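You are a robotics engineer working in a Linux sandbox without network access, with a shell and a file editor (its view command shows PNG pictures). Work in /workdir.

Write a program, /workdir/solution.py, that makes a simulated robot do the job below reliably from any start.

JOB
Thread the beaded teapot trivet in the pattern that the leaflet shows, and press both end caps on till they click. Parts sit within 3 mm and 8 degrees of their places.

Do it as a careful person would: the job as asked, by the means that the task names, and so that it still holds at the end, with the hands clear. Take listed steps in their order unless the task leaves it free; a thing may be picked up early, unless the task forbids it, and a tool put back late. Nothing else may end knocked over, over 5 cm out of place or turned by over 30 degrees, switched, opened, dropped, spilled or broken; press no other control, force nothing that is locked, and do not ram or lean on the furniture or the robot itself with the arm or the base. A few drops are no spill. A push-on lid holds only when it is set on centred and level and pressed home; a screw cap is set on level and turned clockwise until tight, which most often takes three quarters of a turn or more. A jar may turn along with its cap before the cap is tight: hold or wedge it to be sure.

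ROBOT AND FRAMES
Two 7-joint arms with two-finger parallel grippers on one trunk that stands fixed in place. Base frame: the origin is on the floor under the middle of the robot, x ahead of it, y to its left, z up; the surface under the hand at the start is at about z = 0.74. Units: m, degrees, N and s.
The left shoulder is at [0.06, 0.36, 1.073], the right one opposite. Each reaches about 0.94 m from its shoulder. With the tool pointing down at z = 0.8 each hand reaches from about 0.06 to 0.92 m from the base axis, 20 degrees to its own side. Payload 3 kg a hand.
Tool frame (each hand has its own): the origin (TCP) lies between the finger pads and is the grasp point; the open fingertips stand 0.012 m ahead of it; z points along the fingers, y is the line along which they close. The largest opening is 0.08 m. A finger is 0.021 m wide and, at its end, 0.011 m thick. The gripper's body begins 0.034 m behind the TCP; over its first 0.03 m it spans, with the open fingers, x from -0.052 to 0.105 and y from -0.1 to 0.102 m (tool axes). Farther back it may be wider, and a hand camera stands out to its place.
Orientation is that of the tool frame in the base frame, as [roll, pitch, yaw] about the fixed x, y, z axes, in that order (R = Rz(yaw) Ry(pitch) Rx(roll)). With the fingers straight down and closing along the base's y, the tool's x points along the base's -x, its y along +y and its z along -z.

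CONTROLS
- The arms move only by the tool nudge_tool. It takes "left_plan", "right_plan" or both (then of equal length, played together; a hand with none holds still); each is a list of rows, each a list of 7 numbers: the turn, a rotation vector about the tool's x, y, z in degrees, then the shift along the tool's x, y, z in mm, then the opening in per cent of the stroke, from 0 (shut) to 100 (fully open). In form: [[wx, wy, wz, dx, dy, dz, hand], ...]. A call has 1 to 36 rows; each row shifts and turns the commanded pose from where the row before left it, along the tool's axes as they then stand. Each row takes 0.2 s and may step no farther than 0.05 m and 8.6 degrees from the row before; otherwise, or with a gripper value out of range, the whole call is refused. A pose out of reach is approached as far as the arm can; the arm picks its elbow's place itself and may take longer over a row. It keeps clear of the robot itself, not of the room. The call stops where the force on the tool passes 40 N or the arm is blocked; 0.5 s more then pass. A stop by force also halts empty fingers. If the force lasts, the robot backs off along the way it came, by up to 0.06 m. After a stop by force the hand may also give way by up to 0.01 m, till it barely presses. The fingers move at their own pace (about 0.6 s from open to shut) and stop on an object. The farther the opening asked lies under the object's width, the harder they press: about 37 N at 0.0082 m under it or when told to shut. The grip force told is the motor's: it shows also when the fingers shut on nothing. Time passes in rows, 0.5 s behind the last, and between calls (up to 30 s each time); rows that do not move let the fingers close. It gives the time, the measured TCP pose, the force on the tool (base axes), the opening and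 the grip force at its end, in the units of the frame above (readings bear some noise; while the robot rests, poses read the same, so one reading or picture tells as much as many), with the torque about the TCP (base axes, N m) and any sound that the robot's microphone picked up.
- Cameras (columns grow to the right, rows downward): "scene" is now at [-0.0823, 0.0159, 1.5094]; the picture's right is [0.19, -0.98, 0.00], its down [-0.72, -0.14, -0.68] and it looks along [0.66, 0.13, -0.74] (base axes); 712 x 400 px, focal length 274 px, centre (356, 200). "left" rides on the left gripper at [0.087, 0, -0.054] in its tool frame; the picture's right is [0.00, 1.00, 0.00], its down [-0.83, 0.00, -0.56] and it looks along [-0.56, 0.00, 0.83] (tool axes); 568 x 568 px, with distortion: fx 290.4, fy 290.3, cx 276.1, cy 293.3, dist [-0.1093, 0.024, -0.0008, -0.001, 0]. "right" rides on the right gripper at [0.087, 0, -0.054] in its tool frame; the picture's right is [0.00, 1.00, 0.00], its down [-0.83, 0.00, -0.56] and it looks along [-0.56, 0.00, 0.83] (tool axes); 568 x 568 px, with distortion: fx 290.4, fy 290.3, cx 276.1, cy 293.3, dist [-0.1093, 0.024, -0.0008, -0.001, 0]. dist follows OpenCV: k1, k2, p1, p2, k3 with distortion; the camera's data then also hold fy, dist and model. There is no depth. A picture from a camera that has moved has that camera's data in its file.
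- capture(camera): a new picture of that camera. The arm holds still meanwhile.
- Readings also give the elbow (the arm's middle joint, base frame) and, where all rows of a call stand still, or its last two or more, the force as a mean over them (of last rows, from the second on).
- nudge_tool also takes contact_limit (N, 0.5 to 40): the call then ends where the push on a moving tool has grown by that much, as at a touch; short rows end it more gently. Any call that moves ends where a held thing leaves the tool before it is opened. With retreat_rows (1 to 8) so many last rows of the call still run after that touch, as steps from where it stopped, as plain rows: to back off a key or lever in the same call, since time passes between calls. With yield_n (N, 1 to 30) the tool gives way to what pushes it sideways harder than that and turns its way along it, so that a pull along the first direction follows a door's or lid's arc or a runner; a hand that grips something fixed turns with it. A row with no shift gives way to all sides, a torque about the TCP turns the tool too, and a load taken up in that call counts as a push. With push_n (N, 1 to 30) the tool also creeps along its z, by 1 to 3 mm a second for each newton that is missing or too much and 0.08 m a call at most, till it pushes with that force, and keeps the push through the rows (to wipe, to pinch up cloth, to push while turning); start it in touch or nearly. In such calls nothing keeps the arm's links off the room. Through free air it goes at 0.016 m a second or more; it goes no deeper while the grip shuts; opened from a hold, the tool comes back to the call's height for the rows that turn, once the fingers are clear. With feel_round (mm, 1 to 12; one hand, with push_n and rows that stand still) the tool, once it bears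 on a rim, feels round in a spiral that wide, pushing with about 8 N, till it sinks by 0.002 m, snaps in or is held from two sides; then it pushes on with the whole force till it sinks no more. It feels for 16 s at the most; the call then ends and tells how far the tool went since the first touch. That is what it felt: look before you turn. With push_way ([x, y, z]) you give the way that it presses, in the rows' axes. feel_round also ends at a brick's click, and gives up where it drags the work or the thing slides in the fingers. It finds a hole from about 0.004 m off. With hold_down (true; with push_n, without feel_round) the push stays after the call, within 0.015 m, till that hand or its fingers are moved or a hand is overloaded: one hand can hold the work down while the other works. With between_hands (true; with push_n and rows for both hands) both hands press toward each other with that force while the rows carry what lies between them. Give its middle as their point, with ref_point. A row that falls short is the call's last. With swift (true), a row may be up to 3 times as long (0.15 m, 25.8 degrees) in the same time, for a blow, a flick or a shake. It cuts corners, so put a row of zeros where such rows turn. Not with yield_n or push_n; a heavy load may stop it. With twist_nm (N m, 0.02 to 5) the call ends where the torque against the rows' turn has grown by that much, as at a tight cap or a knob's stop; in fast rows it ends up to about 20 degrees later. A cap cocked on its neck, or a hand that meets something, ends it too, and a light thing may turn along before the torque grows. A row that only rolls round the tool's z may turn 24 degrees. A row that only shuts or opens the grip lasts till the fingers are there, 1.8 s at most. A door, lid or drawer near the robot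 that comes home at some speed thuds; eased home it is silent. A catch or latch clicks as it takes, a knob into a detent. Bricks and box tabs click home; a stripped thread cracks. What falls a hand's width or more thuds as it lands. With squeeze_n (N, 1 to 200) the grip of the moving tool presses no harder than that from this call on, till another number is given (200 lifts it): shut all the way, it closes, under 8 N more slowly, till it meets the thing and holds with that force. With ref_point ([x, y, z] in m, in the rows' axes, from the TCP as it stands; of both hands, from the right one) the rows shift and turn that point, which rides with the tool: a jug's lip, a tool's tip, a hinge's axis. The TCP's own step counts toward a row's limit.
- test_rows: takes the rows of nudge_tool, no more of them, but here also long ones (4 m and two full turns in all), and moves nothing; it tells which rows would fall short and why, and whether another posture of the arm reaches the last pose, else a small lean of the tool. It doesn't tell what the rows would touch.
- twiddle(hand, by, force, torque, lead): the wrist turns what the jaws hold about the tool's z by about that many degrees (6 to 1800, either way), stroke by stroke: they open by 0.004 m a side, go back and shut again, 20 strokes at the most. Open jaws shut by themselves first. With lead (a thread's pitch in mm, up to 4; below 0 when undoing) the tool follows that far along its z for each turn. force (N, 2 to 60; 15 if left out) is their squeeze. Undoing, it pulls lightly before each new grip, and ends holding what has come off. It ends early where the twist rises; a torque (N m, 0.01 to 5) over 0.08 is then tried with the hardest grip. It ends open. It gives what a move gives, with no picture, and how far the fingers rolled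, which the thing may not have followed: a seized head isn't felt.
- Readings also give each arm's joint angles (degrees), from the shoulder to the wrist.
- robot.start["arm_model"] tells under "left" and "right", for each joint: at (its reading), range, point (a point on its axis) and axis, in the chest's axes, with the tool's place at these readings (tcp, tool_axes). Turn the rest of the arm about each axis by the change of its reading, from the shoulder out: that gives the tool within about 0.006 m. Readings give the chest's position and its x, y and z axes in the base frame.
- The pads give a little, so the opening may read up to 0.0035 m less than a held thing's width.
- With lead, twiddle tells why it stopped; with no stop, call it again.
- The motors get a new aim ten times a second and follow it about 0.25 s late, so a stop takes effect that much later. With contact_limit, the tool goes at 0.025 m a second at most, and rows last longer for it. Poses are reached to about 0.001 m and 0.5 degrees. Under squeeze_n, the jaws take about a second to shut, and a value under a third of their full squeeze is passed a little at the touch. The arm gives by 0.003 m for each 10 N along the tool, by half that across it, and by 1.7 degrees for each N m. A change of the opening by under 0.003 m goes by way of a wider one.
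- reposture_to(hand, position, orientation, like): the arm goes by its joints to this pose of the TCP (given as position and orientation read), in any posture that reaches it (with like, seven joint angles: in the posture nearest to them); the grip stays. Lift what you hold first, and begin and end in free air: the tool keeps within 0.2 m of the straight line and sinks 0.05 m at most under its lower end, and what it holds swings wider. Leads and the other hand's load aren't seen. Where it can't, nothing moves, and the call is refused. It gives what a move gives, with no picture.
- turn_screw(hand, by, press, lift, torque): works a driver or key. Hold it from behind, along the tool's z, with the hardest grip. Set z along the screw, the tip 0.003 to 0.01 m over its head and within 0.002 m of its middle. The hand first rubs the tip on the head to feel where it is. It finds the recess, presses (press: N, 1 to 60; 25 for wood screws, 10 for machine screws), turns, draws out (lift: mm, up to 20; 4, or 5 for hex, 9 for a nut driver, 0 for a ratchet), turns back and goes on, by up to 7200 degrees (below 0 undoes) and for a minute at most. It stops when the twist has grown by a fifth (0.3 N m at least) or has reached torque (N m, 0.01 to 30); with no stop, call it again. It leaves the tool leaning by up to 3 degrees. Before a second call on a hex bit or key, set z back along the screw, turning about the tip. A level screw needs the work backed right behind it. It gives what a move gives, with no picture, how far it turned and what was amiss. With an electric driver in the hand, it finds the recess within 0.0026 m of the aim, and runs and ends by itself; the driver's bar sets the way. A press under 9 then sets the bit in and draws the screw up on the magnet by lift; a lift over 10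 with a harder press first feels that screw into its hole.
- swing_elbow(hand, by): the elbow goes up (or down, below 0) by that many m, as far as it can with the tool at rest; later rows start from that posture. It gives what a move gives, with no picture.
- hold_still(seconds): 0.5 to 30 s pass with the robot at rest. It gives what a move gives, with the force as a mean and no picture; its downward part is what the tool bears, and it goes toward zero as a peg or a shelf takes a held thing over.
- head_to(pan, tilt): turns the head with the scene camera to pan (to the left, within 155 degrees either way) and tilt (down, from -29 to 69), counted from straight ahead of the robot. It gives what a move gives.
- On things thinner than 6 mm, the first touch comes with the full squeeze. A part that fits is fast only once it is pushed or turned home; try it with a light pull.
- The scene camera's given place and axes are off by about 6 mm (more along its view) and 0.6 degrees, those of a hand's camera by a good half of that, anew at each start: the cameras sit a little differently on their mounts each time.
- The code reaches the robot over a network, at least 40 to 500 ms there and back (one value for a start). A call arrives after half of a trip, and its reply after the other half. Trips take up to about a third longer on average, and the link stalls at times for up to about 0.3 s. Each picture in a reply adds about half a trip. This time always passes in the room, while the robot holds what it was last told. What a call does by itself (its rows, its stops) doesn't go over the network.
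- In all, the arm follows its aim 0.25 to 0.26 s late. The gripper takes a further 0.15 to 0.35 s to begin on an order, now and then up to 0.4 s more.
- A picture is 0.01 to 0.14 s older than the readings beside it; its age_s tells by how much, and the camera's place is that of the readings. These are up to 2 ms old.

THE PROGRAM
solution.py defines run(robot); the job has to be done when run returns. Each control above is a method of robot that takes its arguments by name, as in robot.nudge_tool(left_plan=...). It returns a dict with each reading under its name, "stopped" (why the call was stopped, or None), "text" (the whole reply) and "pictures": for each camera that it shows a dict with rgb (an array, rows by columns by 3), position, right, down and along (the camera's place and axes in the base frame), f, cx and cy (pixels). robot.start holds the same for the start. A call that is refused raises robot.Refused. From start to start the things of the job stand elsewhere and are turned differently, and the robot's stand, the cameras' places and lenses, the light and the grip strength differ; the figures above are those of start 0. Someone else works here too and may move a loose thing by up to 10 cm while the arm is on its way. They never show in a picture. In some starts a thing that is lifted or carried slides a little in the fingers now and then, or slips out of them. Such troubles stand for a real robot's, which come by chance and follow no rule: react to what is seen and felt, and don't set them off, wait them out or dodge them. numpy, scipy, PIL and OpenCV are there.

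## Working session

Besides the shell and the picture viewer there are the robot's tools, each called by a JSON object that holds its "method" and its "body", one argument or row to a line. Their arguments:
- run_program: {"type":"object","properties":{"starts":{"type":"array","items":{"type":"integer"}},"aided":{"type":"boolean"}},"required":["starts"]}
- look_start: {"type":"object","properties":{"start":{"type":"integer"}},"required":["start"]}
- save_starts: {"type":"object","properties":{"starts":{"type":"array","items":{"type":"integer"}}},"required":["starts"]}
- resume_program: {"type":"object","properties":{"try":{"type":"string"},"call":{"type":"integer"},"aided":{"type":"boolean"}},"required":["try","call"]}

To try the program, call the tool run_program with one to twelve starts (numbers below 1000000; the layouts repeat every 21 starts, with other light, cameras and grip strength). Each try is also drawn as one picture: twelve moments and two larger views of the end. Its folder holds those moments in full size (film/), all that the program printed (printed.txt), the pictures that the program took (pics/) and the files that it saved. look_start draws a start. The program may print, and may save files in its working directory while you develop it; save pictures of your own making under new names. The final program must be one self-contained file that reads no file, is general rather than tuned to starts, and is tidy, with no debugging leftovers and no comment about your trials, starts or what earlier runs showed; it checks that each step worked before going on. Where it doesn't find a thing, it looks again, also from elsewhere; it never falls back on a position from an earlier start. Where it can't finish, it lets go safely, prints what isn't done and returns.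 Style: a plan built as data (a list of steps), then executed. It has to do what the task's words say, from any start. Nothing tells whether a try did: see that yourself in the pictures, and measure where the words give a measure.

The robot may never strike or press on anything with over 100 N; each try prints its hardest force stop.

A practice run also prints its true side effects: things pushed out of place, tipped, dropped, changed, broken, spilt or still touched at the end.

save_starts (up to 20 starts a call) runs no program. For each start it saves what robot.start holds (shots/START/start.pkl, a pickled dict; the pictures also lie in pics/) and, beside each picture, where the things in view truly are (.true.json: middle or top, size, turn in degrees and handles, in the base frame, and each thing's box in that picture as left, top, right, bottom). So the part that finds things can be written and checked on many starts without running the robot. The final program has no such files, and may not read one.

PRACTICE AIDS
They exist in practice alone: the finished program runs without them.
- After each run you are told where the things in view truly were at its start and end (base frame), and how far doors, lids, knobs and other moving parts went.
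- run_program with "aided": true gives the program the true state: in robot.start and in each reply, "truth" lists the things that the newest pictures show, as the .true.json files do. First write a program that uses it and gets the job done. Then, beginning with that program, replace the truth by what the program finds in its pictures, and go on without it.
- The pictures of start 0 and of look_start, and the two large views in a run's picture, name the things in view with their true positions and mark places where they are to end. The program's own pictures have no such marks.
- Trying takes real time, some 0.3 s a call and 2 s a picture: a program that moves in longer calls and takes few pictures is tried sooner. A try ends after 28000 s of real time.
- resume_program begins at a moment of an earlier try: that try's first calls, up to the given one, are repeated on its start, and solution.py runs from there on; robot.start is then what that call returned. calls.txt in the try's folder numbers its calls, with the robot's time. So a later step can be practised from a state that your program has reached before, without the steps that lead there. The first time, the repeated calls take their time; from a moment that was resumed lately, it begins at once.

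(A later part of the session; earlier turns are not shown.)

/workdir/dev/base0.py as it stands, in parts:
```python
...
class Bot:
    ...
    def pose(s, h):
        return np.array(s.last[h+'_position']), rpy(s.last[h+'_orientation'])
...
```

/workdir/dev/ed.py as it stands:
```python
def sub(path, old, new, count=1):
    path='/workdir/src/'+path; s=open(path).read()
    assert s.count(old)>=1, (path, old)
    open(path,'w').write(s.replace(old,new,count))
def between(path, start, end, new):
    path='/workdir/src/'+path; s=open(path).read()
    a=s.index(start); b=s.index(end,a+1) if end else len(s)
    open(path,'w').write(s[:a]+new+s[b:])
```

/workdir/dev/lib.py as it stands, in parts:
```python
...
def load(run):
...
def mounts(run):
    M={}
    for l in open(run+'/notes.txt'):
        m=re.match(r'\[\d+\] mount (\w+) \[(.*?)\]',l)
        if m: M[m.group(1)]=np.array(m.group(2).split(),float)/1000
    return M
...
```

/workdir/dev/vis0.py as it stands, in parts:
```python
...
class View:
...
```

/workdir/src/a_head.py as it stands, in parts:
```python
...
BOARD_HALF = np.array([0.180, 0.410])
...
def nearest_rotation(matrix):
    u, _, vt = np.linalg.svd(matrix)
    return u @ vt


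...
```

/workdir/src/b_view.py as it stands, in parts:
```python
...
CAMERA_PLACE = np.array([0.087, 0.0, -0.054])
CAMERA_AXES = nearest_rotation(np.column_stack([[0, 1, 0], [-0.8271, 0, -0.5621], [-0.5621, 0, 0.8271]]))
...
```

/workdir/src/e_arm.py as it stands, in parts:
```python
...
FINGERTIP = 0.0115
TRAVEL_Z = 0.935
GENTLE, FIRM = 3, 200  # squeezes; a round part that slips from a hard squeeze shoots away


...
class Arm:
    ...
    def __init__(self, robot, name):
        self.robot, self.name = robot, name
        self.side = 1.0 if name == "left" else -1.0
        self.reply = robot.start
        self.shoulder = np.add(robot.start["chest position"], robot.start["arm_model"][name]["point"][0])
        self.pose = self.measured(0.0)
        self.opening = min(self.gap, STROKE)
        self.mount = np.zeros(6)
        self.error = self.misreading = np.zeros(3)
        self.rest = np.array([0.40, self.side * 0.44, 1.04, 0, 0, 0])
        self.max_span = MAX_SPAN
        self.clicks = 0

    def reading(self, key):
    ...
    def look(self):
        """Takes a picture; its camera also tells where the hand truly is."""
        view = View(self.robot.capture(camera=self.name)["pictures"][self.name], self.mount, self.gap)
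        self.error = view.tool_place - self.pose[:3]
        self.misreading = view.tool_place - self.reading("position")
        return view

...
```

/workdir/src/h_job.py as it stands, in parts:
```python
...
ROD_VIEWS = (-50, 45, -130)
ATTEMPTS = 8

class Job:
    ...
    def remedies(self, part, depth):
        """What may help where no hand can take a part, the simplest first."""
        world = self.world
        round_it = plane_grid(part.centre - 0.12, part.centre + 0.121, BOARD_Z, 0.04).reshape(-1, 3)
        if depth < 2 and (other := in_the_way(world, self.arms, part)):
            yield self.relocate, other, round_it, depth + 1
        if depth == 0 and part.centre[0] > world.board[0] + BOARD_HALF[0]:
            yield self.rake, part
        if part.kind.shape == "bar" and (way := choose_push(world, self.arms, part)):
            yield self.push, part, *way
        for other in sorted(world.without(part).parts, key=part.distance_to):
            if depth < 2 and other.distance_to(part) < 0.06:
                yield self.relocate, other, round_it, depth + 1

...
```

```bash
cd /workdir && grep -E "^\S+ (down|mount) " runs/033_start52/notes.txt | sed 's/stopped in row \([0-9]*\).*got/stop\1/' | cut -c1-150; cat > /tmp/t.py <<'EOF'
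exec(open('dev/lib.py').read())
for f in sorted(glob.glob('runs/03[13]*/log.pkl'))+sorted(glob.glob('runs/025*/log.pkl')):
    try: d=pickle.load(open(f,'rb'))
    except Exception: continue
    last=d['start']; D={'left':[], 'right':[]}
    for e in d['log']:
        if 'left_position' in e['out']: last=e['out']
        for c,p in e['pics'].items():
            if c in D:
                A=Rotation.from_euler('xyz',last[c+'_orientation'],degrees=True).as_matrix()
                G=nearest_rotation(np.column_stack([p[k] for k in ('right','down','along')]))@CAMERA_AXES.T
                tp=np.array(p['position'])-G@CAMERA_PLACE
                D[c].append(np.r_[(tp-last[c+'_position'])@A*1000, Rotation.from_matrix(A.T@G).as_rotvec(degrees=True)])
    print(f[5:16],*[f"{c[0]} {np.mean(D[c],0).round(1)} sd {np.std(D[c],0)[:3].round(1)}" for c in D])
EOF
python3 /tmp/t.py; cp -r src /tmp/src_v5
```

```text
[13] mount right [ 0.9526 -1.6385 -2.2473 -0.2678 -3.4617  6.4681] 43
[26] mount left [ -1.6295   2.3043  -0.0664  -0.1496   0.6908 -12.4784] 50
[42] down [-0.1608  0.1903 -2.8783] stop11 [0.4, -0.4, 0.6]
[57] down [ 0.5701  0.4755 -2.4126] stop10 [0.8, 0.0, -0.1]
[93] down [ 1.7307 -2.1474 -6.4119] stop13 [-0.3, 0.2, 0.7]
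[123] down [ 0.3323 -0.345  -3.2624] stop9 [0.0, -0.1, 0.0]
031_start22 l [-0.6  0.4  1.1 -0.   0.  -0. ] sd [0.5 0.4 0.2] r [ 1.3 -0.2  0.6  0.  -0.1 -0. ] sd [0.4 0.4 0.3]
031_start24 l [-0.8 -0.2  1.  -0.1 -0.  -0. ] sd [0.3 0.4 0.2] r [-0.2  0.3 -0.4  0.  -0.1 -0. ] sd [0.3 0.3 0.2]
031_start26 l [-0.7  0.5  1.1 -0.  -0.   0. ] sd [0.4 0.4 0.2] r [-0.3 -0.4 -0.4  0.  -0.   0. ] sd [0.5 0.4 0.2]
031_start27 l [-0.2  0.1  0.8 -0.  -0.   0. ] sd [0.3 0.4 0.2] r [-0.5 -0.2 -0.2  0.  -0.   0. ] sd [0.3 0.3 0.2]
031_start30 l [-0.9 -0.3  1.1  0.  -0.  -0. ] sd [0.4 0.4 0.2] r [-0.3  0.2 -0.3 -0.  -0.  -0. ] sd [0.5 0.5 0.2]
031_start31 l [ 0.1 -0.2  1.   0.  -0.   0. ] sd [0.5 0.5 0.2] r [-0.8  0.1 -0.3 -0.   0.   0. ] sd [0.3 0.3 0.2]
033_start32 l [ 0.1 -0.   1.1 -0.1 -0.   0.2] sd [0.5 0.5 0.3] r [-0.8 -0.5 -0.5  0.  -0.1  0.1] sd [0.4 0.4 0.2]
033_start36 l [-0.7 -0.3  1.   0.   0.1  0. ] sd [0.3 0.3 0.2] r [-0.3  0.1 -0.2 -0.  -0.   0. ] sd [0.3 0.2 0.3]
033_start40 l [-0.7 -0.2  0.9  0.  -0.  -0.1] sd [0.4 0.3 0.3] r [-0.3  0.4 -0.   0.   0.  -0.1] sd [0.4 0.3 0.2]
033_start43 l [-0.  -0.3  1.  -0.  -0.   0. ] sd [0.4 0.4 0.2] r [-0.6 -0.  -0.4  0.  -0.   0. ] sd [0.4 0.6 0.2]
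033_start44 l [-0.7  0.4  1.1  0.1 -0.   0. ] sd [0.4 0.5 0.2] r [-0.1 -0.3 -0.4 -0.   0.   0.1] sd [0.5 0.5 0.3]
033_start45 l [ 0.  -0.2  1.  -0.   0.   0. ] sd [0.4 0.5 0.2] r [-0.8 -0.  -0.3 -0.  -0.   0. ] sd [0.4 0.4 0.2]
033_start47 l [-0.1  0.6  1.  -0.1 -0.  -0. ] sd [0.5 0.4 0.2] r [-0.7 -0.2 -0.4  0.  -0.  -0. ] sd [0.5 0.5 0.2]
033_start52 l [-2.3 -0.1  4.2  0.   0.   0. ] sd [0.8 0.5 0.4] r [-0.2  0.2 -0.4 -0.   0.   0. ] sd [0.5 0.3 0.2]
025_start21 l [-0.8  0.3  1.   0.   0.  -0. ] sd [0.4 0.4 0.2] r [-0.3 -0.  -0.3 -0.  -0.  -0. ] sd [0.5 0.4 0.2]
025_start22 l [-0.6  0.3  1.  -0.   0.  -0. ] sd [0.5 0.5 0.3] r [ 1.2 -0.3  0.7 -0.  -0.  -0. ] sd [0.5 0.4 0.2]
025_start23 l [-0.8  0.4  1.1  0.  -0.   0. ] sd [0.4 0.4 0.2] r [-0.1 -0.2 -0.5 -0.   0.   0. ] sd [0.5 0.5 0.3]
025_start25 l [-0.5  0.5  1.   0.  -0.   0. ] sd [0.4 0.4 0.2] r [-0.3 -0.3 -0.3 -0.  -0.   0. ] sd [0.6 0.4 0.3]
025_start29 l [-0.  -0.   0.8 -0.  -0.1 -0. ] sd [0.3 0.3 0.2] r [-0.8  0.  -0.1  0.1  0.  -0. ] sd [0.4 0.4 0.2]
025_start33 l [ 0.2 -0.2  1.1 -0.   0.   0.1] sd [0.4 0.5 0.2] r [-0.8 -0.2 -0.4  0.  -0.   0. ] sd [0.5 0.6 0.2]
025_start34 l [-0.8  0.3  1.2 -0.   0.1  0. ] sd [0.4 0.5 0.2] r [-0.3 -0.2 -0.4 -0.  -0.   0. ] sd [0.6 0.5 0.2]
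025_start35 l [-0.9  0.2  0.8 -0.1 -0.1 -0.1] sd [0.3 0.4 0.2] r [-0.3  0.1 -0.2  0.  -0.  -0.1] sd [0.4 0.4 0.3]
025_start37 l [-0.6 -0.6  0.9  0.1 -0.   0.1] sd [0.5 0.5 0.2] r [-0.3  0.4 -0.2 -0.   0.   0.1] sd [0.4 0.3 0.2]
025_start38 l [-0.7  0.2  1.  -0.  -0.   0. ] sd [0.5 0.5 0.2] r [-0.2 -0.  -0.3  0.  -0.   0. ] sd [0.4 0.6 0.2]
025_start39 l [-0.   0.4  0.9 -0.  -0.  -0.1] sd [0.4 0.4 0.2] r [-0.6  0.1 -0.2 -0.  -0.  -0.1] sd [0.4 0.4 0.1]
```

View /workdir/runs/033_start52/film.png

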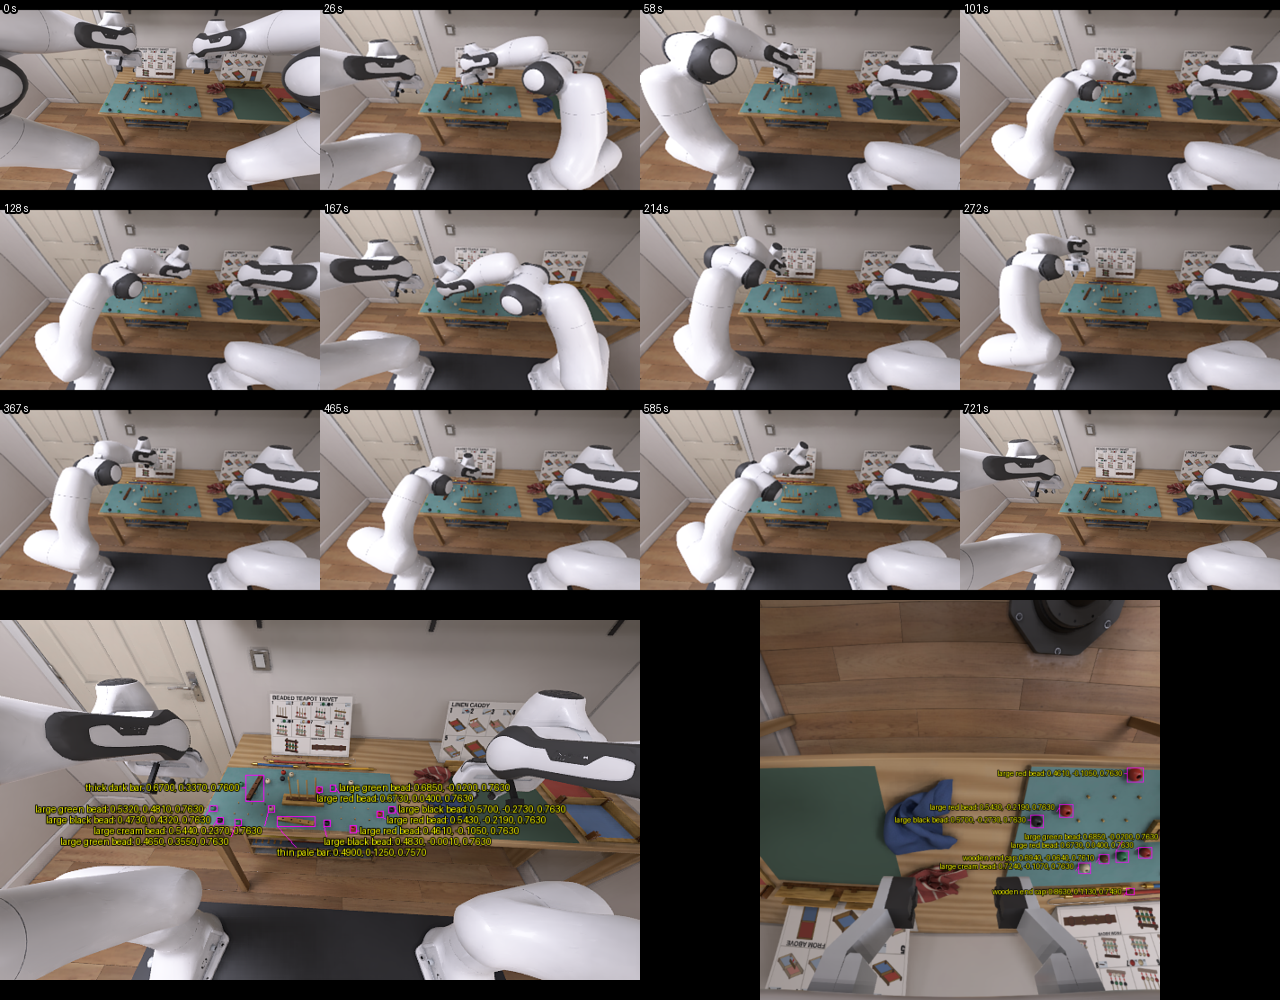

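```bash
cd /workdir && cat > /tmp/t.py <<'EOF'
exec(open('dev/lib.py').read())
seen={}
for f in sorted(glob.glob('runs/0[23]*/notes.txt')):
    run=os.path.dirname(f); s=int(run.split('start')[1]); M=mounts(run)
    if len(M)<2: continue
    d=pickle.load(open(run+'/log.pkl','rb')) if os.path.exists(run+'/log.pkl') else None
    if d is None: continue
    for c in M:
        last=d['start']; p=last['pictures'][c]
        A=Rotation.from_euler('xyz',last[c+'_orientation'],degrees=True).as_matrix()
        G=nearest_rotation(np.column_stack([p[k] for k in ('right','down','along')]))@CAMERA_AXES.T
        o=(np.array(p['position'])-G@CAMERA_PLACE-last[c+'_position'])@A*1000
        seen[s,c]=(M[c][3:]*1000,o@CAMERA_AXES)
for k,v in sorted(seen.items(),key=lambda kv:kv[1][0][2])[:7]+sorted(seen.items(),key=lambda kv:kv[1][0][2])[-5:]: print(k,v[0].round(1),v[1].round(1))
for c in ('left','right'): print(c,np.percentile([v[1] for k,v in seen.items() if k[1]==c],[0,10,50,90,100],axis=0).round(1).T, len(seen))
d=pickle.load(open('runs/033_start52/log.pkl','rb'))
print({k:v for k,v in d['start']['pictures']['left'].items() if k!='rgb'}); print([k for k in d['start']]); print(d['start']['text'][:1500])
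EOF
python3 /tmp/t.py
```

```text
(52, 'left') [ -0.1   0.7 -12.5] [-0.5 -1.1  4.4]
(19, 'left') [-1.7 -3.9 -9.1] [-0.6 -0.7  1.6]
(38, 'left') [ 1.6 -0.6 -6.7] [-0.6  0.5  1.1]
(36, 'right') [ 7.1 -0.4 -6.4] [-0.2  0.2 -0.3]
(29, 'left') [-0.4  1.4 -6.1] [ 0.3 -0.3  0.8]
(14, 'right') [ 1.5  1.1 -5.6] [-0.6 -0.1 -0.1]
(34, 'right') [ 2.1 -1.  -5.3] [-0.7  0.6 -0.2]
(16, 'right') [ 2.4 -0.7  8.7] [-0.5  0.6 -0. ]
(37, 'left') [2.3 1.3 9.6] [-0.8 -0.8  0.9]
(26, 'right') [-2.1  2.6  9.9] [-0.7  0.9  0.3]
(9, 'right') [ 0.5  0.6 10.3] [-0.2  1.1  0.3]
(25, 'left') [ 3.8 -0.9 10.5] [-0.1  0.2  1.5]
left [[-0.8 -0.7 -0.1  0.6  1. ]
 [-1.1 -0.7 -0.1  0.4  0.6]
 [ 0.5  0.7  1.1  1.6  4.4]] 86
right [[-0.9 -0.6 -0.1  0.6  0.8]
 [-1.3 -0.1  0.6  1.1  1.5]
 [-0.5 -0.3  0.   0.3  0.5]] 86
{'position': array([0.4361, 0.2338, 1.1644]), 'right': array([-0.0001,  1.    , -0.0004]), 'down': array([0.8279, 0.0004, 0.5609]), 'along': array([ 0.5609, -0.0003, -0.8279]), 'f': 290.4, 'cx': 276.1, 'cy': 293.3, 'fy': 290.3, 'dist': array([-0.1093,  0.024 , -0.0008, -0.001 ,  0.    ]), 'model': 'radial', 'age_s': 0.018}
['stopped', 'text', 'time', 'left_position', 'left_orientation', 'left_contact_force', 'left_ft_torque', 'left_finger_gap', 'left_gripper_force', 'left_joint angles', 'left_elbow', 'right_position', 'right_orientation', 'right_contact_force', 'right_ft_torque', 'right_finger_gap', 'right_gripper_force', 'right_joint angles', 'right_elbow', 'chest position', 'chest axes', 'head pan, tilt', 'pictures', 'arm_model']
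time: 0.0
left_position: [0.5215, 0.2343, 1.1145]
left_orientation: [180.0, 0.0, 180.0]
left_contact_force: [-0.3, -0.5, 0.3]
left_ft_torque: [0.01, -0.03, 0.01]
left_finger_gap: 0.0799
left_gripper_force: 0.1
left_joint angles: [7.7, -13.8, 7.0, 127.3, 1.8, 66.5, 13.8]
left_elbow: [0.0643, 0.3485, 1.4008]
right_position: [0.5786, -0.2307, 1.0831]
right_orientation: [180.0, 0.0, -180.0]
right_contact_force: [0.4, -0.3, -1.7]
right_ft_torque: [0.0, 0.04, 0.06]
right_finger_gap: 0.0801
right_gripper_force: 0.1
right_joint angles: [9.2, -2.8, 4.8, 120.1, 0.3, 62.7, 13.8]
right_elbow: [0.1253, -0.3432, 1.394]
chest position: [0.0, -0.0, 1.0729]
chest axes: [[1.0, 0.0004, 0.0], [-0.0004, 1.0, 0.0], [0.0, 0.0, 1.0]]
head pan, tilt: [3.0, 48.3]
```

```bash
cd /workdir && python3 - <<'EOF'
exec(open('dev/ed.py').read())
sub('e_arm.py','''        self.error = self.misreading = np.zeros(3)
''','''        self.error = self.misreading = np.zeros(3)
        first = View(robot.start["pictures"][name])
        standoff = (first.tool_place - self.pose[:3]) @ first.axes[:, 2]
        self.standoff = standoff - np.clip(standoff, -READING_ERROR, READING_ERROR)  # of the camera's given place
''')
sub('e_arm.py','''        view = View(self.robot.capture(camera=self.name)["pictures"][self.name], self.mount, self.gap)
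''','''        picture = self.robot.capture(camera=self.name)["pictures"][self.name]
        place = picture["position"] - self.standoff * np.array(picture["along"])
        view = View({**picture, "position": place}, self.mount, self.gap)
''')
sub('e_arm.py','''TRAVEL_Z = 0.935
''','''TRAVEL_Z = 0.935
READING_ERROR = 0.0012
''')
sub('h_job.py','''        if depth == 0 and part.centre[0] > world.board[0] + BOARD_HALF[0]:''','''        if depth == 0 and 0 < part.centre[0] - world.board[0] - BOARD_HALF[0] < 0.028:''')
sub('h_job.py','ATTEMPTS = 8','ATTEMPTS = 15')
EOF
grep -n "standoff" src/*.py; for r in 025_start33 025_start35; do echo == $r; grep -n -B7 -A6 "TROUBLE the left hand was stopped\|did not go on" runs/$r/notes.txt | cut -c1-220 | grep -v path | head -30; done
```

```text
src/e_arm.py:34:        standoff = (first.tool_place - self.pose[:3]) @ first.axes[:, 2]
src/e_arm.py:35:        self.standoff = standoff - np.clip(standoff, -READING_ERROR, READING_ERROR)  # of the camera's given place
src/e_arm.py:173:        place = picture["position"] - self.standoff * np.array(picture["along"])
== 025_start33
58-[121] search thin pale bar
59-[131] elbow left [65.0, 51.7, -41.2, 78.5, 2.5, 50.9, 76.8] [39.8, 44.0, -5.1, 77.1, -31.4, 55.5, 93.4] [-0.1821  0.2882 -0.3   ]
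60-[137] pick thin pale bar [0.7506 0.0743 0.7565] left [  0.7553   0.0085   0.7656 -85.8749   0.       0.    ] 0.034 0.0 0.12 err [ 0.077   0.661  -0.9143]
61-[140] gap 0.0189
62-[140] spot [  0.79     0.0809   0.7679 -90.       0.       0.    ] 0.4
64-[141] TROUBLE the thin pale bar slipped out [  0.79     0.0809   0.8    -90.       0.       0.    ]
65:[142] TROUBLE the left hand was stopped: stopped in row 2 (left hand): the held thing left the tool; the commanded pose is now the measured one [  0.7901   0.0793   0.804  -89.9     -0.2      0.3   ]
66-[143] search thin pale bar
67-[145] elbow left [1.3, 62.1, 40.6, 51.6, -36.2, 76.5, -167.0] [9.7, 57.6, 22.0, 52.3, -19.1, 73.2, -172.3] [ 0.3809 -0.4777 -1.4   ]
68-[156] elbow left [41.7, 57.1, -32.0, 58.6, 12.3, 67.5, 78.8] [38.5, 55.6, -25.8, 58.8, 6.4, 67.0, 81.0] [ 0.9628 -0.7787 -1.1   ]
69-[160] push thick dark bar [ 0.8283 -0.1077  0.7596] [-0.2467  0.9691  0.0049] right [  0.8116  -0.1325   0.7671 120.       4.       0.    ] 2.9448680233955384 [-0.062  -0.0158  0.    ]
70-[165] pushed [-0.0606 -0.0174 -0.0005] None
71-[169] elbow right [60.1, 42.3, -43.7, 101.1, 11.9, 24.9, 40.3] [40.5, 34.5, -22.1, 100.8, -19.6, 25.8, 60.6] [-1.264  -1.0344  0.    ]
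== 025_start35
182-[323] seat 12 [-0.7155 -0.4149 -0.6424] 0.97 0.95 0.5993583314394827
183-[326] axis red bead [-0.1125  0.0577  0.992 ] 1.13 1
184-[326] pick red bead [ 0.6022 -0.1625  0.7631] left [  0.6022  -0.1625   0.7661 -40.       0.       0.    ] 0.038400000000000004 0.0 0.06 err [ 3.5565 -1.0514 -6.6002]
185-[329] gap 0.0241
187-[331] held red bead [0.7101 0.     3.1402] miss 0.62 [0.9679 0.95   0.6041 7.3907 0.7229]
188-[333] thread 13 0.9 stopped in row 5 (left hand): the force on the tool changed by as much as was asked; the commanded pose now lies on the row's line, as far along as the tool got [-0.3, 0.4, -0.1]
189:[333] TROUBLE the red bead did not go on [  0.6554   0.1628   0.9079 -89.      -0.2      0.2   ]
190-[333] spot [  0.7301   0.2496   0.7686 -90.       0.       0.    ] 0.23
192-[336] down [ 0.8623 -0.2407  1.6617] None [-0.1, 0.6, -0.3]
193-[346] frame [ 0.6556  0.1047 -0.198 ] 112 0.9553571428571429 0.00011816940911130778
194-[348] frame [ 0.6556  0.1046 -0.1765] 50 1.0 2.043823160050361e-05
195-[348] refit [ 0.6556  0.1046 -0.1765]
```

```bash
cd /workdir && ls && cat dev/build.sh && wc -l src/*.py && cat dev/logger.py
```

```text
__pycache__
dev
pics
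runs
shots
solution.py
src
start0
#!/bin/bash
# dev build: all pieces + logger (+ optional extra files)
cd /workdir
python3 - "$@" <<'PY'
import glob,sys
parts=[open(f).read().strip('\n') for f in sorted(glob.glob('src/*.py'))+sys.argv[1:]+['dev/logger.py']]
open('solution.py','w').write('\n\n\n'.join(parts)+'\n')
PY
python3 -m py_compile solution.py && wc -l solution.py
   173 src/a_head.py
   101 src/b_view.py
   226 src/c_round.py
   172 src/d_frame.py
   233 src/e_arm.py
   279 src/f_world.py
   428 src/g_grip.py
   599 src/h_job.py
  2211 total


# ---- development only: records every picture with the true state
import os as _os, pickle as _pickle, traceback as _tb, time as _time
_LOG = []
class _Proxy:
    def __init__(s, r): s._r = r; s.start = r.start; s.Refused = r.Refused; s.n = 0; s.last = r.start
    def __getattr__(s, name):
        f = getattr(s._r, name)
        def call(**kw):
            out = f(**kw); s.n += 1
            pics = out.get('pictures') or {}
            _LOG.append(dict(n=s.n, call=name, kw=kw, out={k: v for k, v in out.items() if k != 'pictures'},
                             pics={c: {k: v for k, v in p.items() if k != 'rgb'} for c, p in pics.items()}))
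            return out
        return call
_run = run
_NOTES = open('notes.txt', 'w')
def note(*a):
    with np.printoptions(precision=4, suppress=True, linewidth=200):
        print('[%d]' % _PX.n, *a, file=_NOTES, flush=True)
def note_world(w):
    note('WORLD', w.board, w.frame)
    for p in w.parts: note('   ', p.kind.name, p.centre, round(p.trust, 2), p.axes[:, 0] if p.kind.shape == 'bar' else '')
    if not _os.path.exists("world.pkl"): _pickle.dump(dict(board=w.board, frame=w.frame, parts=[(p.kind.name, p.centre, p.axes, p.trust) for p in w.parts]), open('world.pkl', 'wb'))
def run(robot):
    global _PX
    _PX = _Proxy(robot)
    t0 = _time.time()
    try:
        _run(_PX)
    except Exception:
        _tb.print_exc(); note(_tb.format_exc())
    finally:
        _pickle.dump(dict(start={k: v for k, v in robot.start.items()}, log=_LOG), open('log.pkl', 'wb'))
        print('calls', _PX.n, 'pics', sum(len(e['pics']) for e in _LOG), 'real s', round(_time.time() - t0), 'cpu', round(_time.process_time()))
```

```bash
cd /workdir && cat src/a_head.py src/b_view.py
```

```text
"""Threads the beaded teapot trivet as its leaflet shows and presses both end caps on.

Lengths are in m, angles in degrees, positions in the base frame.  A hand's pose is
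[x, y, z, yaw, pitch, roll], with all angles zero for fingers that point straight down.
"""
from contextlib import suppress
from copy import copy
from dataclasses import dataclass, field
from itertools import combinations, islice, product
from uuid import uuid4

import cv2
import numpy as np
from scipy.optimize import least_squares
from scipy.spatial import KDTree
from scipy.spatial.transform import Rotation

# ---------------------------------------------------------------- the kit


@dataclass(frozen=True)
class Kind:
    """A sort of part.  `tint` is its colour against the board's: log red/green, blue/green and green."""
    name: str
    shape: str
    width: float
    height: float
    tint: tuple


RED = Kind("red bead", "bead", 0.0244, 0.022, (1.30, -0.17, -1.05))
CREAM = Kind("cream bead", "bead", 0.0244, 0.022, (0.38, -0.17, 0.15))
BLACK = Kind("black bead", "bead", 0.0244, 0.022, (0.31, 0.06, -1.20))
GREEN = Kind("green bead", "bead", 0.0244, 0.022, (-0.40, -0.33, -0.30))
CAP = Kind("end cap", "cap", 0.0197, 0.018, (0.68, -0.37, -0.80))
PALE_BAR = Kind("thin pale bar", "bar", 0.020, 0.010, (0.55, -0.57, 0.00))
DARK_BAR = Kind("thick dark bar", "bar", 0.020, 0.016, (0.72, -0.41, -0.70))
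ROD = Kind("rod", "rod", 0.006, 0.0, (0.57, -0.57, -0.25))
BEAD_KINDS = (RED, CREAM, BLACK, GREEN)
ROUND_KINDS = (*BEAD_KINDS, CAP)
BAR_KINDS = (PALE_BAR, DARK_BAR)

TABLE_Z = 0.740
BOARD_Z = 0.752
BOARD_HALF = np.array([0.180, 0.410])
JIG_HALF = np.array([0.030, 0.091])
JIG_Z = 0.765
BASE_Z = 0.768
BAR_LENGTH = 0.150
CAP_PROFILE = np.array([(7.8, -7.6), (9.0, -5.4), (9.8, -2.2), (10.0, 0.0), (9.7, 2.5), (8.9, 4.8), (7.6, 6.7),
                        (5.8, 8.2), (3.7, 9.3), (1.3, 9.8)]) / 1000  # radius and height
HOLE_RADIUS = 0.0038
ROD_RADIUS = 0.003
ROD_OFFSETS = np.array([0.054, 0.018, -0.018, -0.054])
ROD_TIPS = np.array([0.8945, 0.880, 0.880, 0.8945])

# What stands on and behind the board, measured from the board's middle.
JIG_PLACE = np.array([-0.030, 0.0])
PEGS = [(x, side * y) for x in (0.0, -0.060, -0.120) for y in (0.165, 0.223, 0.281) for side in (-1, 1)
        if (x, y) != (0.0, 0.281)]
ROPES = [(0.213, 0.057, 0.281, 0.0078), (0.213, 0.041, 0.299, 0.0032), (0.213, -0.327, -0.014, 0.0078),
         (0.213, -0.346, 0.004, 0.0032), (0.243, -0.203, 0.203, 0.0078)]  # x, from y, to y, radius
LEAFLET_X = 0.300

# The leaflet, from the bottom up: a part and its rod, counted from the left; a bar goes on all four.
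PATTERN = [(RED, 0), (CREAM, 1), (CREAM, 2), (RED, 3),
           (BLACK, 0), (GREEN, 1), (GREEN, 2), (BLACK, 3),
           (PALE_BAR, None),
           (BLACK, 0), (GREEN, 1), (GREEN, 2), (BLACK, 3),
           (RED, 0), (CREAM, 1), (CREAM, 2), (RED, 3),
           (DARK_BAR, None),
           (CAP, 0), (CAP, 3)]

# ---------------------------------------------------------------- geometry

UP = np.array([0.0, 0.0, 1.0])
DOWN = np.diag([-1.0, 1.0, -1.0])


def unit(v):
    v = np.asarray(v, float)
    return v / np.maximum(np.linalg.norm(v, axis=-1, keepdims=True), 1e-12)


def dot(a, b):
    return np.sum(a * b, axis=-1)


def wrap(angle):
    return (angle + 180.0) % 360.0 - 180.0


def angle_between(a, b):
    return np.degrees(np.arccos(np.clip(dot(a, b), -1, 1)))


def across(direction):
    """Two unit vectors square to a direction and to each other."""
    first = unit(np.cross(direction, [0.36, 0.93, 0.07]))
    return first, np.cross(direction, first)


def circle(direction, count):
    """Unit vectors evenly round a direction."""
    first, second = across(direction)
    angle = np.arange(count)[:, None] * 2 * np.pi / count
    return first[..., None, :] * np.cos(angle) + second[..., None, :] * np.sin(angle)


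def all_ways(count):
    """Unit vectors spread evenly over all directions."""
    height, angle = 1 - (2 * np.arange(count) + 1) / count, np.arange(count) * np.pi * (3 - np.sqrt(5))
    return np.column_stack([np.sqrt(1 - height ** 2) * np.cos(angle), np.sqrt(1 - height ** 2) * np.sin(angle), height])


WAYS = all_ways(3000)


def nearest_rotation(matrix):
    u, _, vt = np.linalg.svd(matrix)
    return u @ vt


def plane_grid(low, high, z, step):
    x, y = np.meshgrid(np.arange(low[0], high[0], step), np.arange(low[1], high[1], step), indexing="ij")
    return np.stack([x, y, np.full_like(x, z)], -1)


def on_plane(place, ray, z):
    return place + ray * (z - place[2]) / min(ray[2], -1e-3)


def tool_axes(pose):
    return Rotation.from_euler("ZYX", np.asarray(pose)[..., 3:], degrees=True).as_matrix() @ DOWN


def pose_from(position, axes, yaw_near):
    yaw, pitch, roll = Rotation.from_matrix(axes @ DOWN).as_euler("ZYX", degrees=True)
    return np.array([*position, yaw_near + wrap(yaw - yaw_near), pitch, roll])


def shifted(pose, shift):
    return np.concatenate([pose[..., :3] + shift, pose[..., 3:]], axis=-1)


def at_height(pose, z):
    return shifted(pose, UP * (z - pose[..., 2:3]))


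def hand_boxes(gap, closed_gap=None):
    """The hand as boxes in its tool frame, [low corner, high corner].  The fingers sweep to `closed_gap`."""
    inner, face = (gap if closed_gap is None else closed_gap) / 2, gap / 2
    finger = np.array([[[-0.0095, inner, -0.008], [0.0095, face + 0.0150, 0.0115]],
                       [[-0.0105, inner, -0.016], [0.0105, face + 0.0210, -0.008]],
                       [[-0.0105, inner + 0.004, -0.036], [0.0105, face + 0.0265, -0.016]]])
    other = finger * [1, -1, 1]
    body = np.array([[[-0.032, -0.102, -0.050], [0.032, 0.102, -0.034]],
                     [[-0.040, -0.103, -0.110], [0.040, 0.103, -0.042]],
                     [[-0.051, -0.072, -0.110], [0.051, 0.072, -0.050]],
                     [[0.078, -0.016, -0.081], [0.111, 0.016, -0.046]],
                     [[0.020, -0.012, -0.105], [0.100, 0.012, -0.066]],
                     [[-0.035, -0.100, -0.155], [0.035, 0.100, -0.110]],
                     [[-0.046, -0.046, -0.160], [0.046, 0.046, -0.110]]])
    return np.concatenate([finger, np.stack([other.min(1), other.max(1)], 1), body])


def crosses_box(start, ends, box):
    """Whether the lines from a point to other points pass through a box."""
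    span = ends - start
    span = np.where(np.abs(span) < 1e-9, 1e-9, span)
    first, second = (box[0] - start) / span, (box[1] - start) / span
    enter, leave = np.minimum(first, second).max(-1), np.maximum(first, second).min(-1)
    return (enter < leave) & (enter < 1) & (leave > 0)
# ---------------------------------------------------------------- cameras

CAMERA_PLACE = np.array([0.087, 0.0, -0.054])
CAMERA_AXES = nearest_rotation(np.column_stack([[0, 1, 0], [-0.8271, 0, -0.5621], [-0.5621, 0, 0.8271]]))
TINT_SPREAD = np.array([0.17, 0.11, 0.45])


class View:
    """One picture with its camera.  `mount` corrects how a hand's camera really sits."""

    def __init__(self, picture, mount=None, gap=0.08):
        self.rgb = picture["rgb"].astype(np.float32)
        self.focal = np.array([picture["f"], picture.get("fy", picture["f"])])
        self.centre = np.array([picture["cx"], picture["cy"]])
        self.dist = np.array(picture.get("dist", np.zeros(5)), float)
        self.given_axes = nearest_rotation(np.column_stack([picture[k] for k in ("right", "down", "along")]))
        self.given_place = np.array(picture["position"], float)
        self.tool_axes = self.given_axes @ CAMERA_AXES.T
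        self.tool_place = self.given_place - self.tool_axes @ CAMERA_PLACE
        self.name = uuid4()
        self.gap = gap
        self.blockers = []
        self.tints = None
        self.set_mount(np.zeros(6) if mount is None else mount)

    def set_mount(self, mount):
        self.axes = self.given_axes @ Rotation.from_rotvec(mount[:3]).as_matrix()
        self.place = self.given_place + self.given_axes @ mount[3:]

    def pixels(self, points):
        """Pixels of points, and whether each lies in the picture."""
        local = (points - self.place) @ self.axes
        depth = np.maximum(local[..., 2], 1e-4)
        x, y = local[..., 0] / depth, local[..., 1] / depth
        r2 = np.minimum(x * x + y * y, 9.0)
        k1, k2, p1, p2, k3 = self.dist
        scale = 1 + r2 * (k1 + r2 * (k2 + r2 * k3))
        u = self.focal[0] * (x * scale + 2 * p1 * x * y + p2 * (r2 + 2 * x * x)) + self.centre[0]
        v = self.focal[1] * (y * scale + p1 * (r2 + 2 * y * y) + 2 * p2 * x * y) + self.centre[1]
        rows, columns = self.rgb.shape[:2]
        inside = (u > 1) & (u < columns - 2) & (v > 1) & (v < rows - 2)
        return np.stack([u, v], -1), inside

    def sample(self, image, points):
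        """The image's values where the points appear."""
        uv, _ = self.pixels(points)
        flat = np.clip(uv, -9, 9999).reshape(-1, 2).astype(np.float32)
        count = len(flat)
        flat = np.pad(flat, ((0, 512 - count % 512), (0, 0))).reshape(-1, 512, 2)
        values = cv2.remap(image, flat, None, cv2.INTER_LINEAR, borderMode=cv2.BORDER_REPLICATE)
        return values.reshape(-1, *image.shape[2:])[:count].reshape(uv.shape[:-1] + image.shape[2:])

    def to_tool(self, points):
        return (points - self.tool_place) @ self.tool_axes

    def from_tool(self, points):
        return points @ self.tool_axes.T + self.tool_place

    def sees(self, points):
        """Whether points lie in the picture, with neither the hand nor the trivet in front of them."""
        clear = self.pixels(points)[1]
        for box in hand_boxes(self.gap)[:7]:
            clear = clear & ~crosses_box(self.to_tool(self.place), self.to_tool(points), box)
        for box in self.blockers:
            clear = clear & ~crosses_box(self.place, points, box)
        return clear

    def teal(self):
        hsv = cv2.cvtColor(cv2.GaussianBlur(self.rgb, (0, 0), 1.0) / 255, cv2.COLOR_RGB2HSV)
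        hue, saturation, value = np.moveaxis(hsv, -1, 0)
        return ((hue > 140) & (hue < 215) & (saturation > 0.14) & (value > 0.14)).astype(np.float32)

    def balance(self, board, reference=None):
        """Turns the colours into tints against the board's colour, which it returns."""
        grid = plane_grid(board - BOARD_HALF, board + BOARD_HALF, BOARD_Z, 0.006)
        grid = grid[self.pixels(grid)[1] & (self.sample(self.teal(), grid) > 0.9)]
        if len(grid) > 30 or reference is None:
            reference = np.median(self.sample(self.rgb, grid), axis=0) if len(grid) else self.rgb.mean((0, 1))
        red, green, blue = np.moveaxis(np.log((cv2.GaussianBlur(self.rgb, (0, 0), 0.7) + 4) / (reference + 4)), -1, 0)
        self.tints = np.dstack([red - green, blue - green, green]).astype(np.float32)
        return reference


def likeness(tints, kind):
    """How much tints look like a kind of part, from 0 to 1."""
    return np.exp(-0.5 * np.sum(((tints - kind.tint) / TINT_SPREAD) ** 2, axis=-1)).astype(np.float32)


def find_board(views, step):
    """The middle of the teal work board, or None."""
    grid = plane_grid((0.2, -0.8), (1.2, 0.9), BOARD_Z, step)
    teal, seen = np.zeros(grid.shape[:2]), np.zeros(grid.shape[:2])
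    for view in views:
        inside = view.pixels(grid)[1]
        teal += inside * view.sample(view.teal(), grid)
        seen += inside
    share = np.minimum(2.5 * teal / np.maximum(seen, 1), 1)
    size = np.round(2 * BOARD_HALF / step).astype(int)
    cover = cv2.blur(np.where(seen > 0, share, 0.5), (size[1], size[0]), borderType=cv2.BORDER_CONSTANT)
    best = np.unravel_index(cover.argmax(), cover.shape)
    return grid[best][:2] - (1 - size % 2) * step / 2 if cover[best] > 0.6 else None
```

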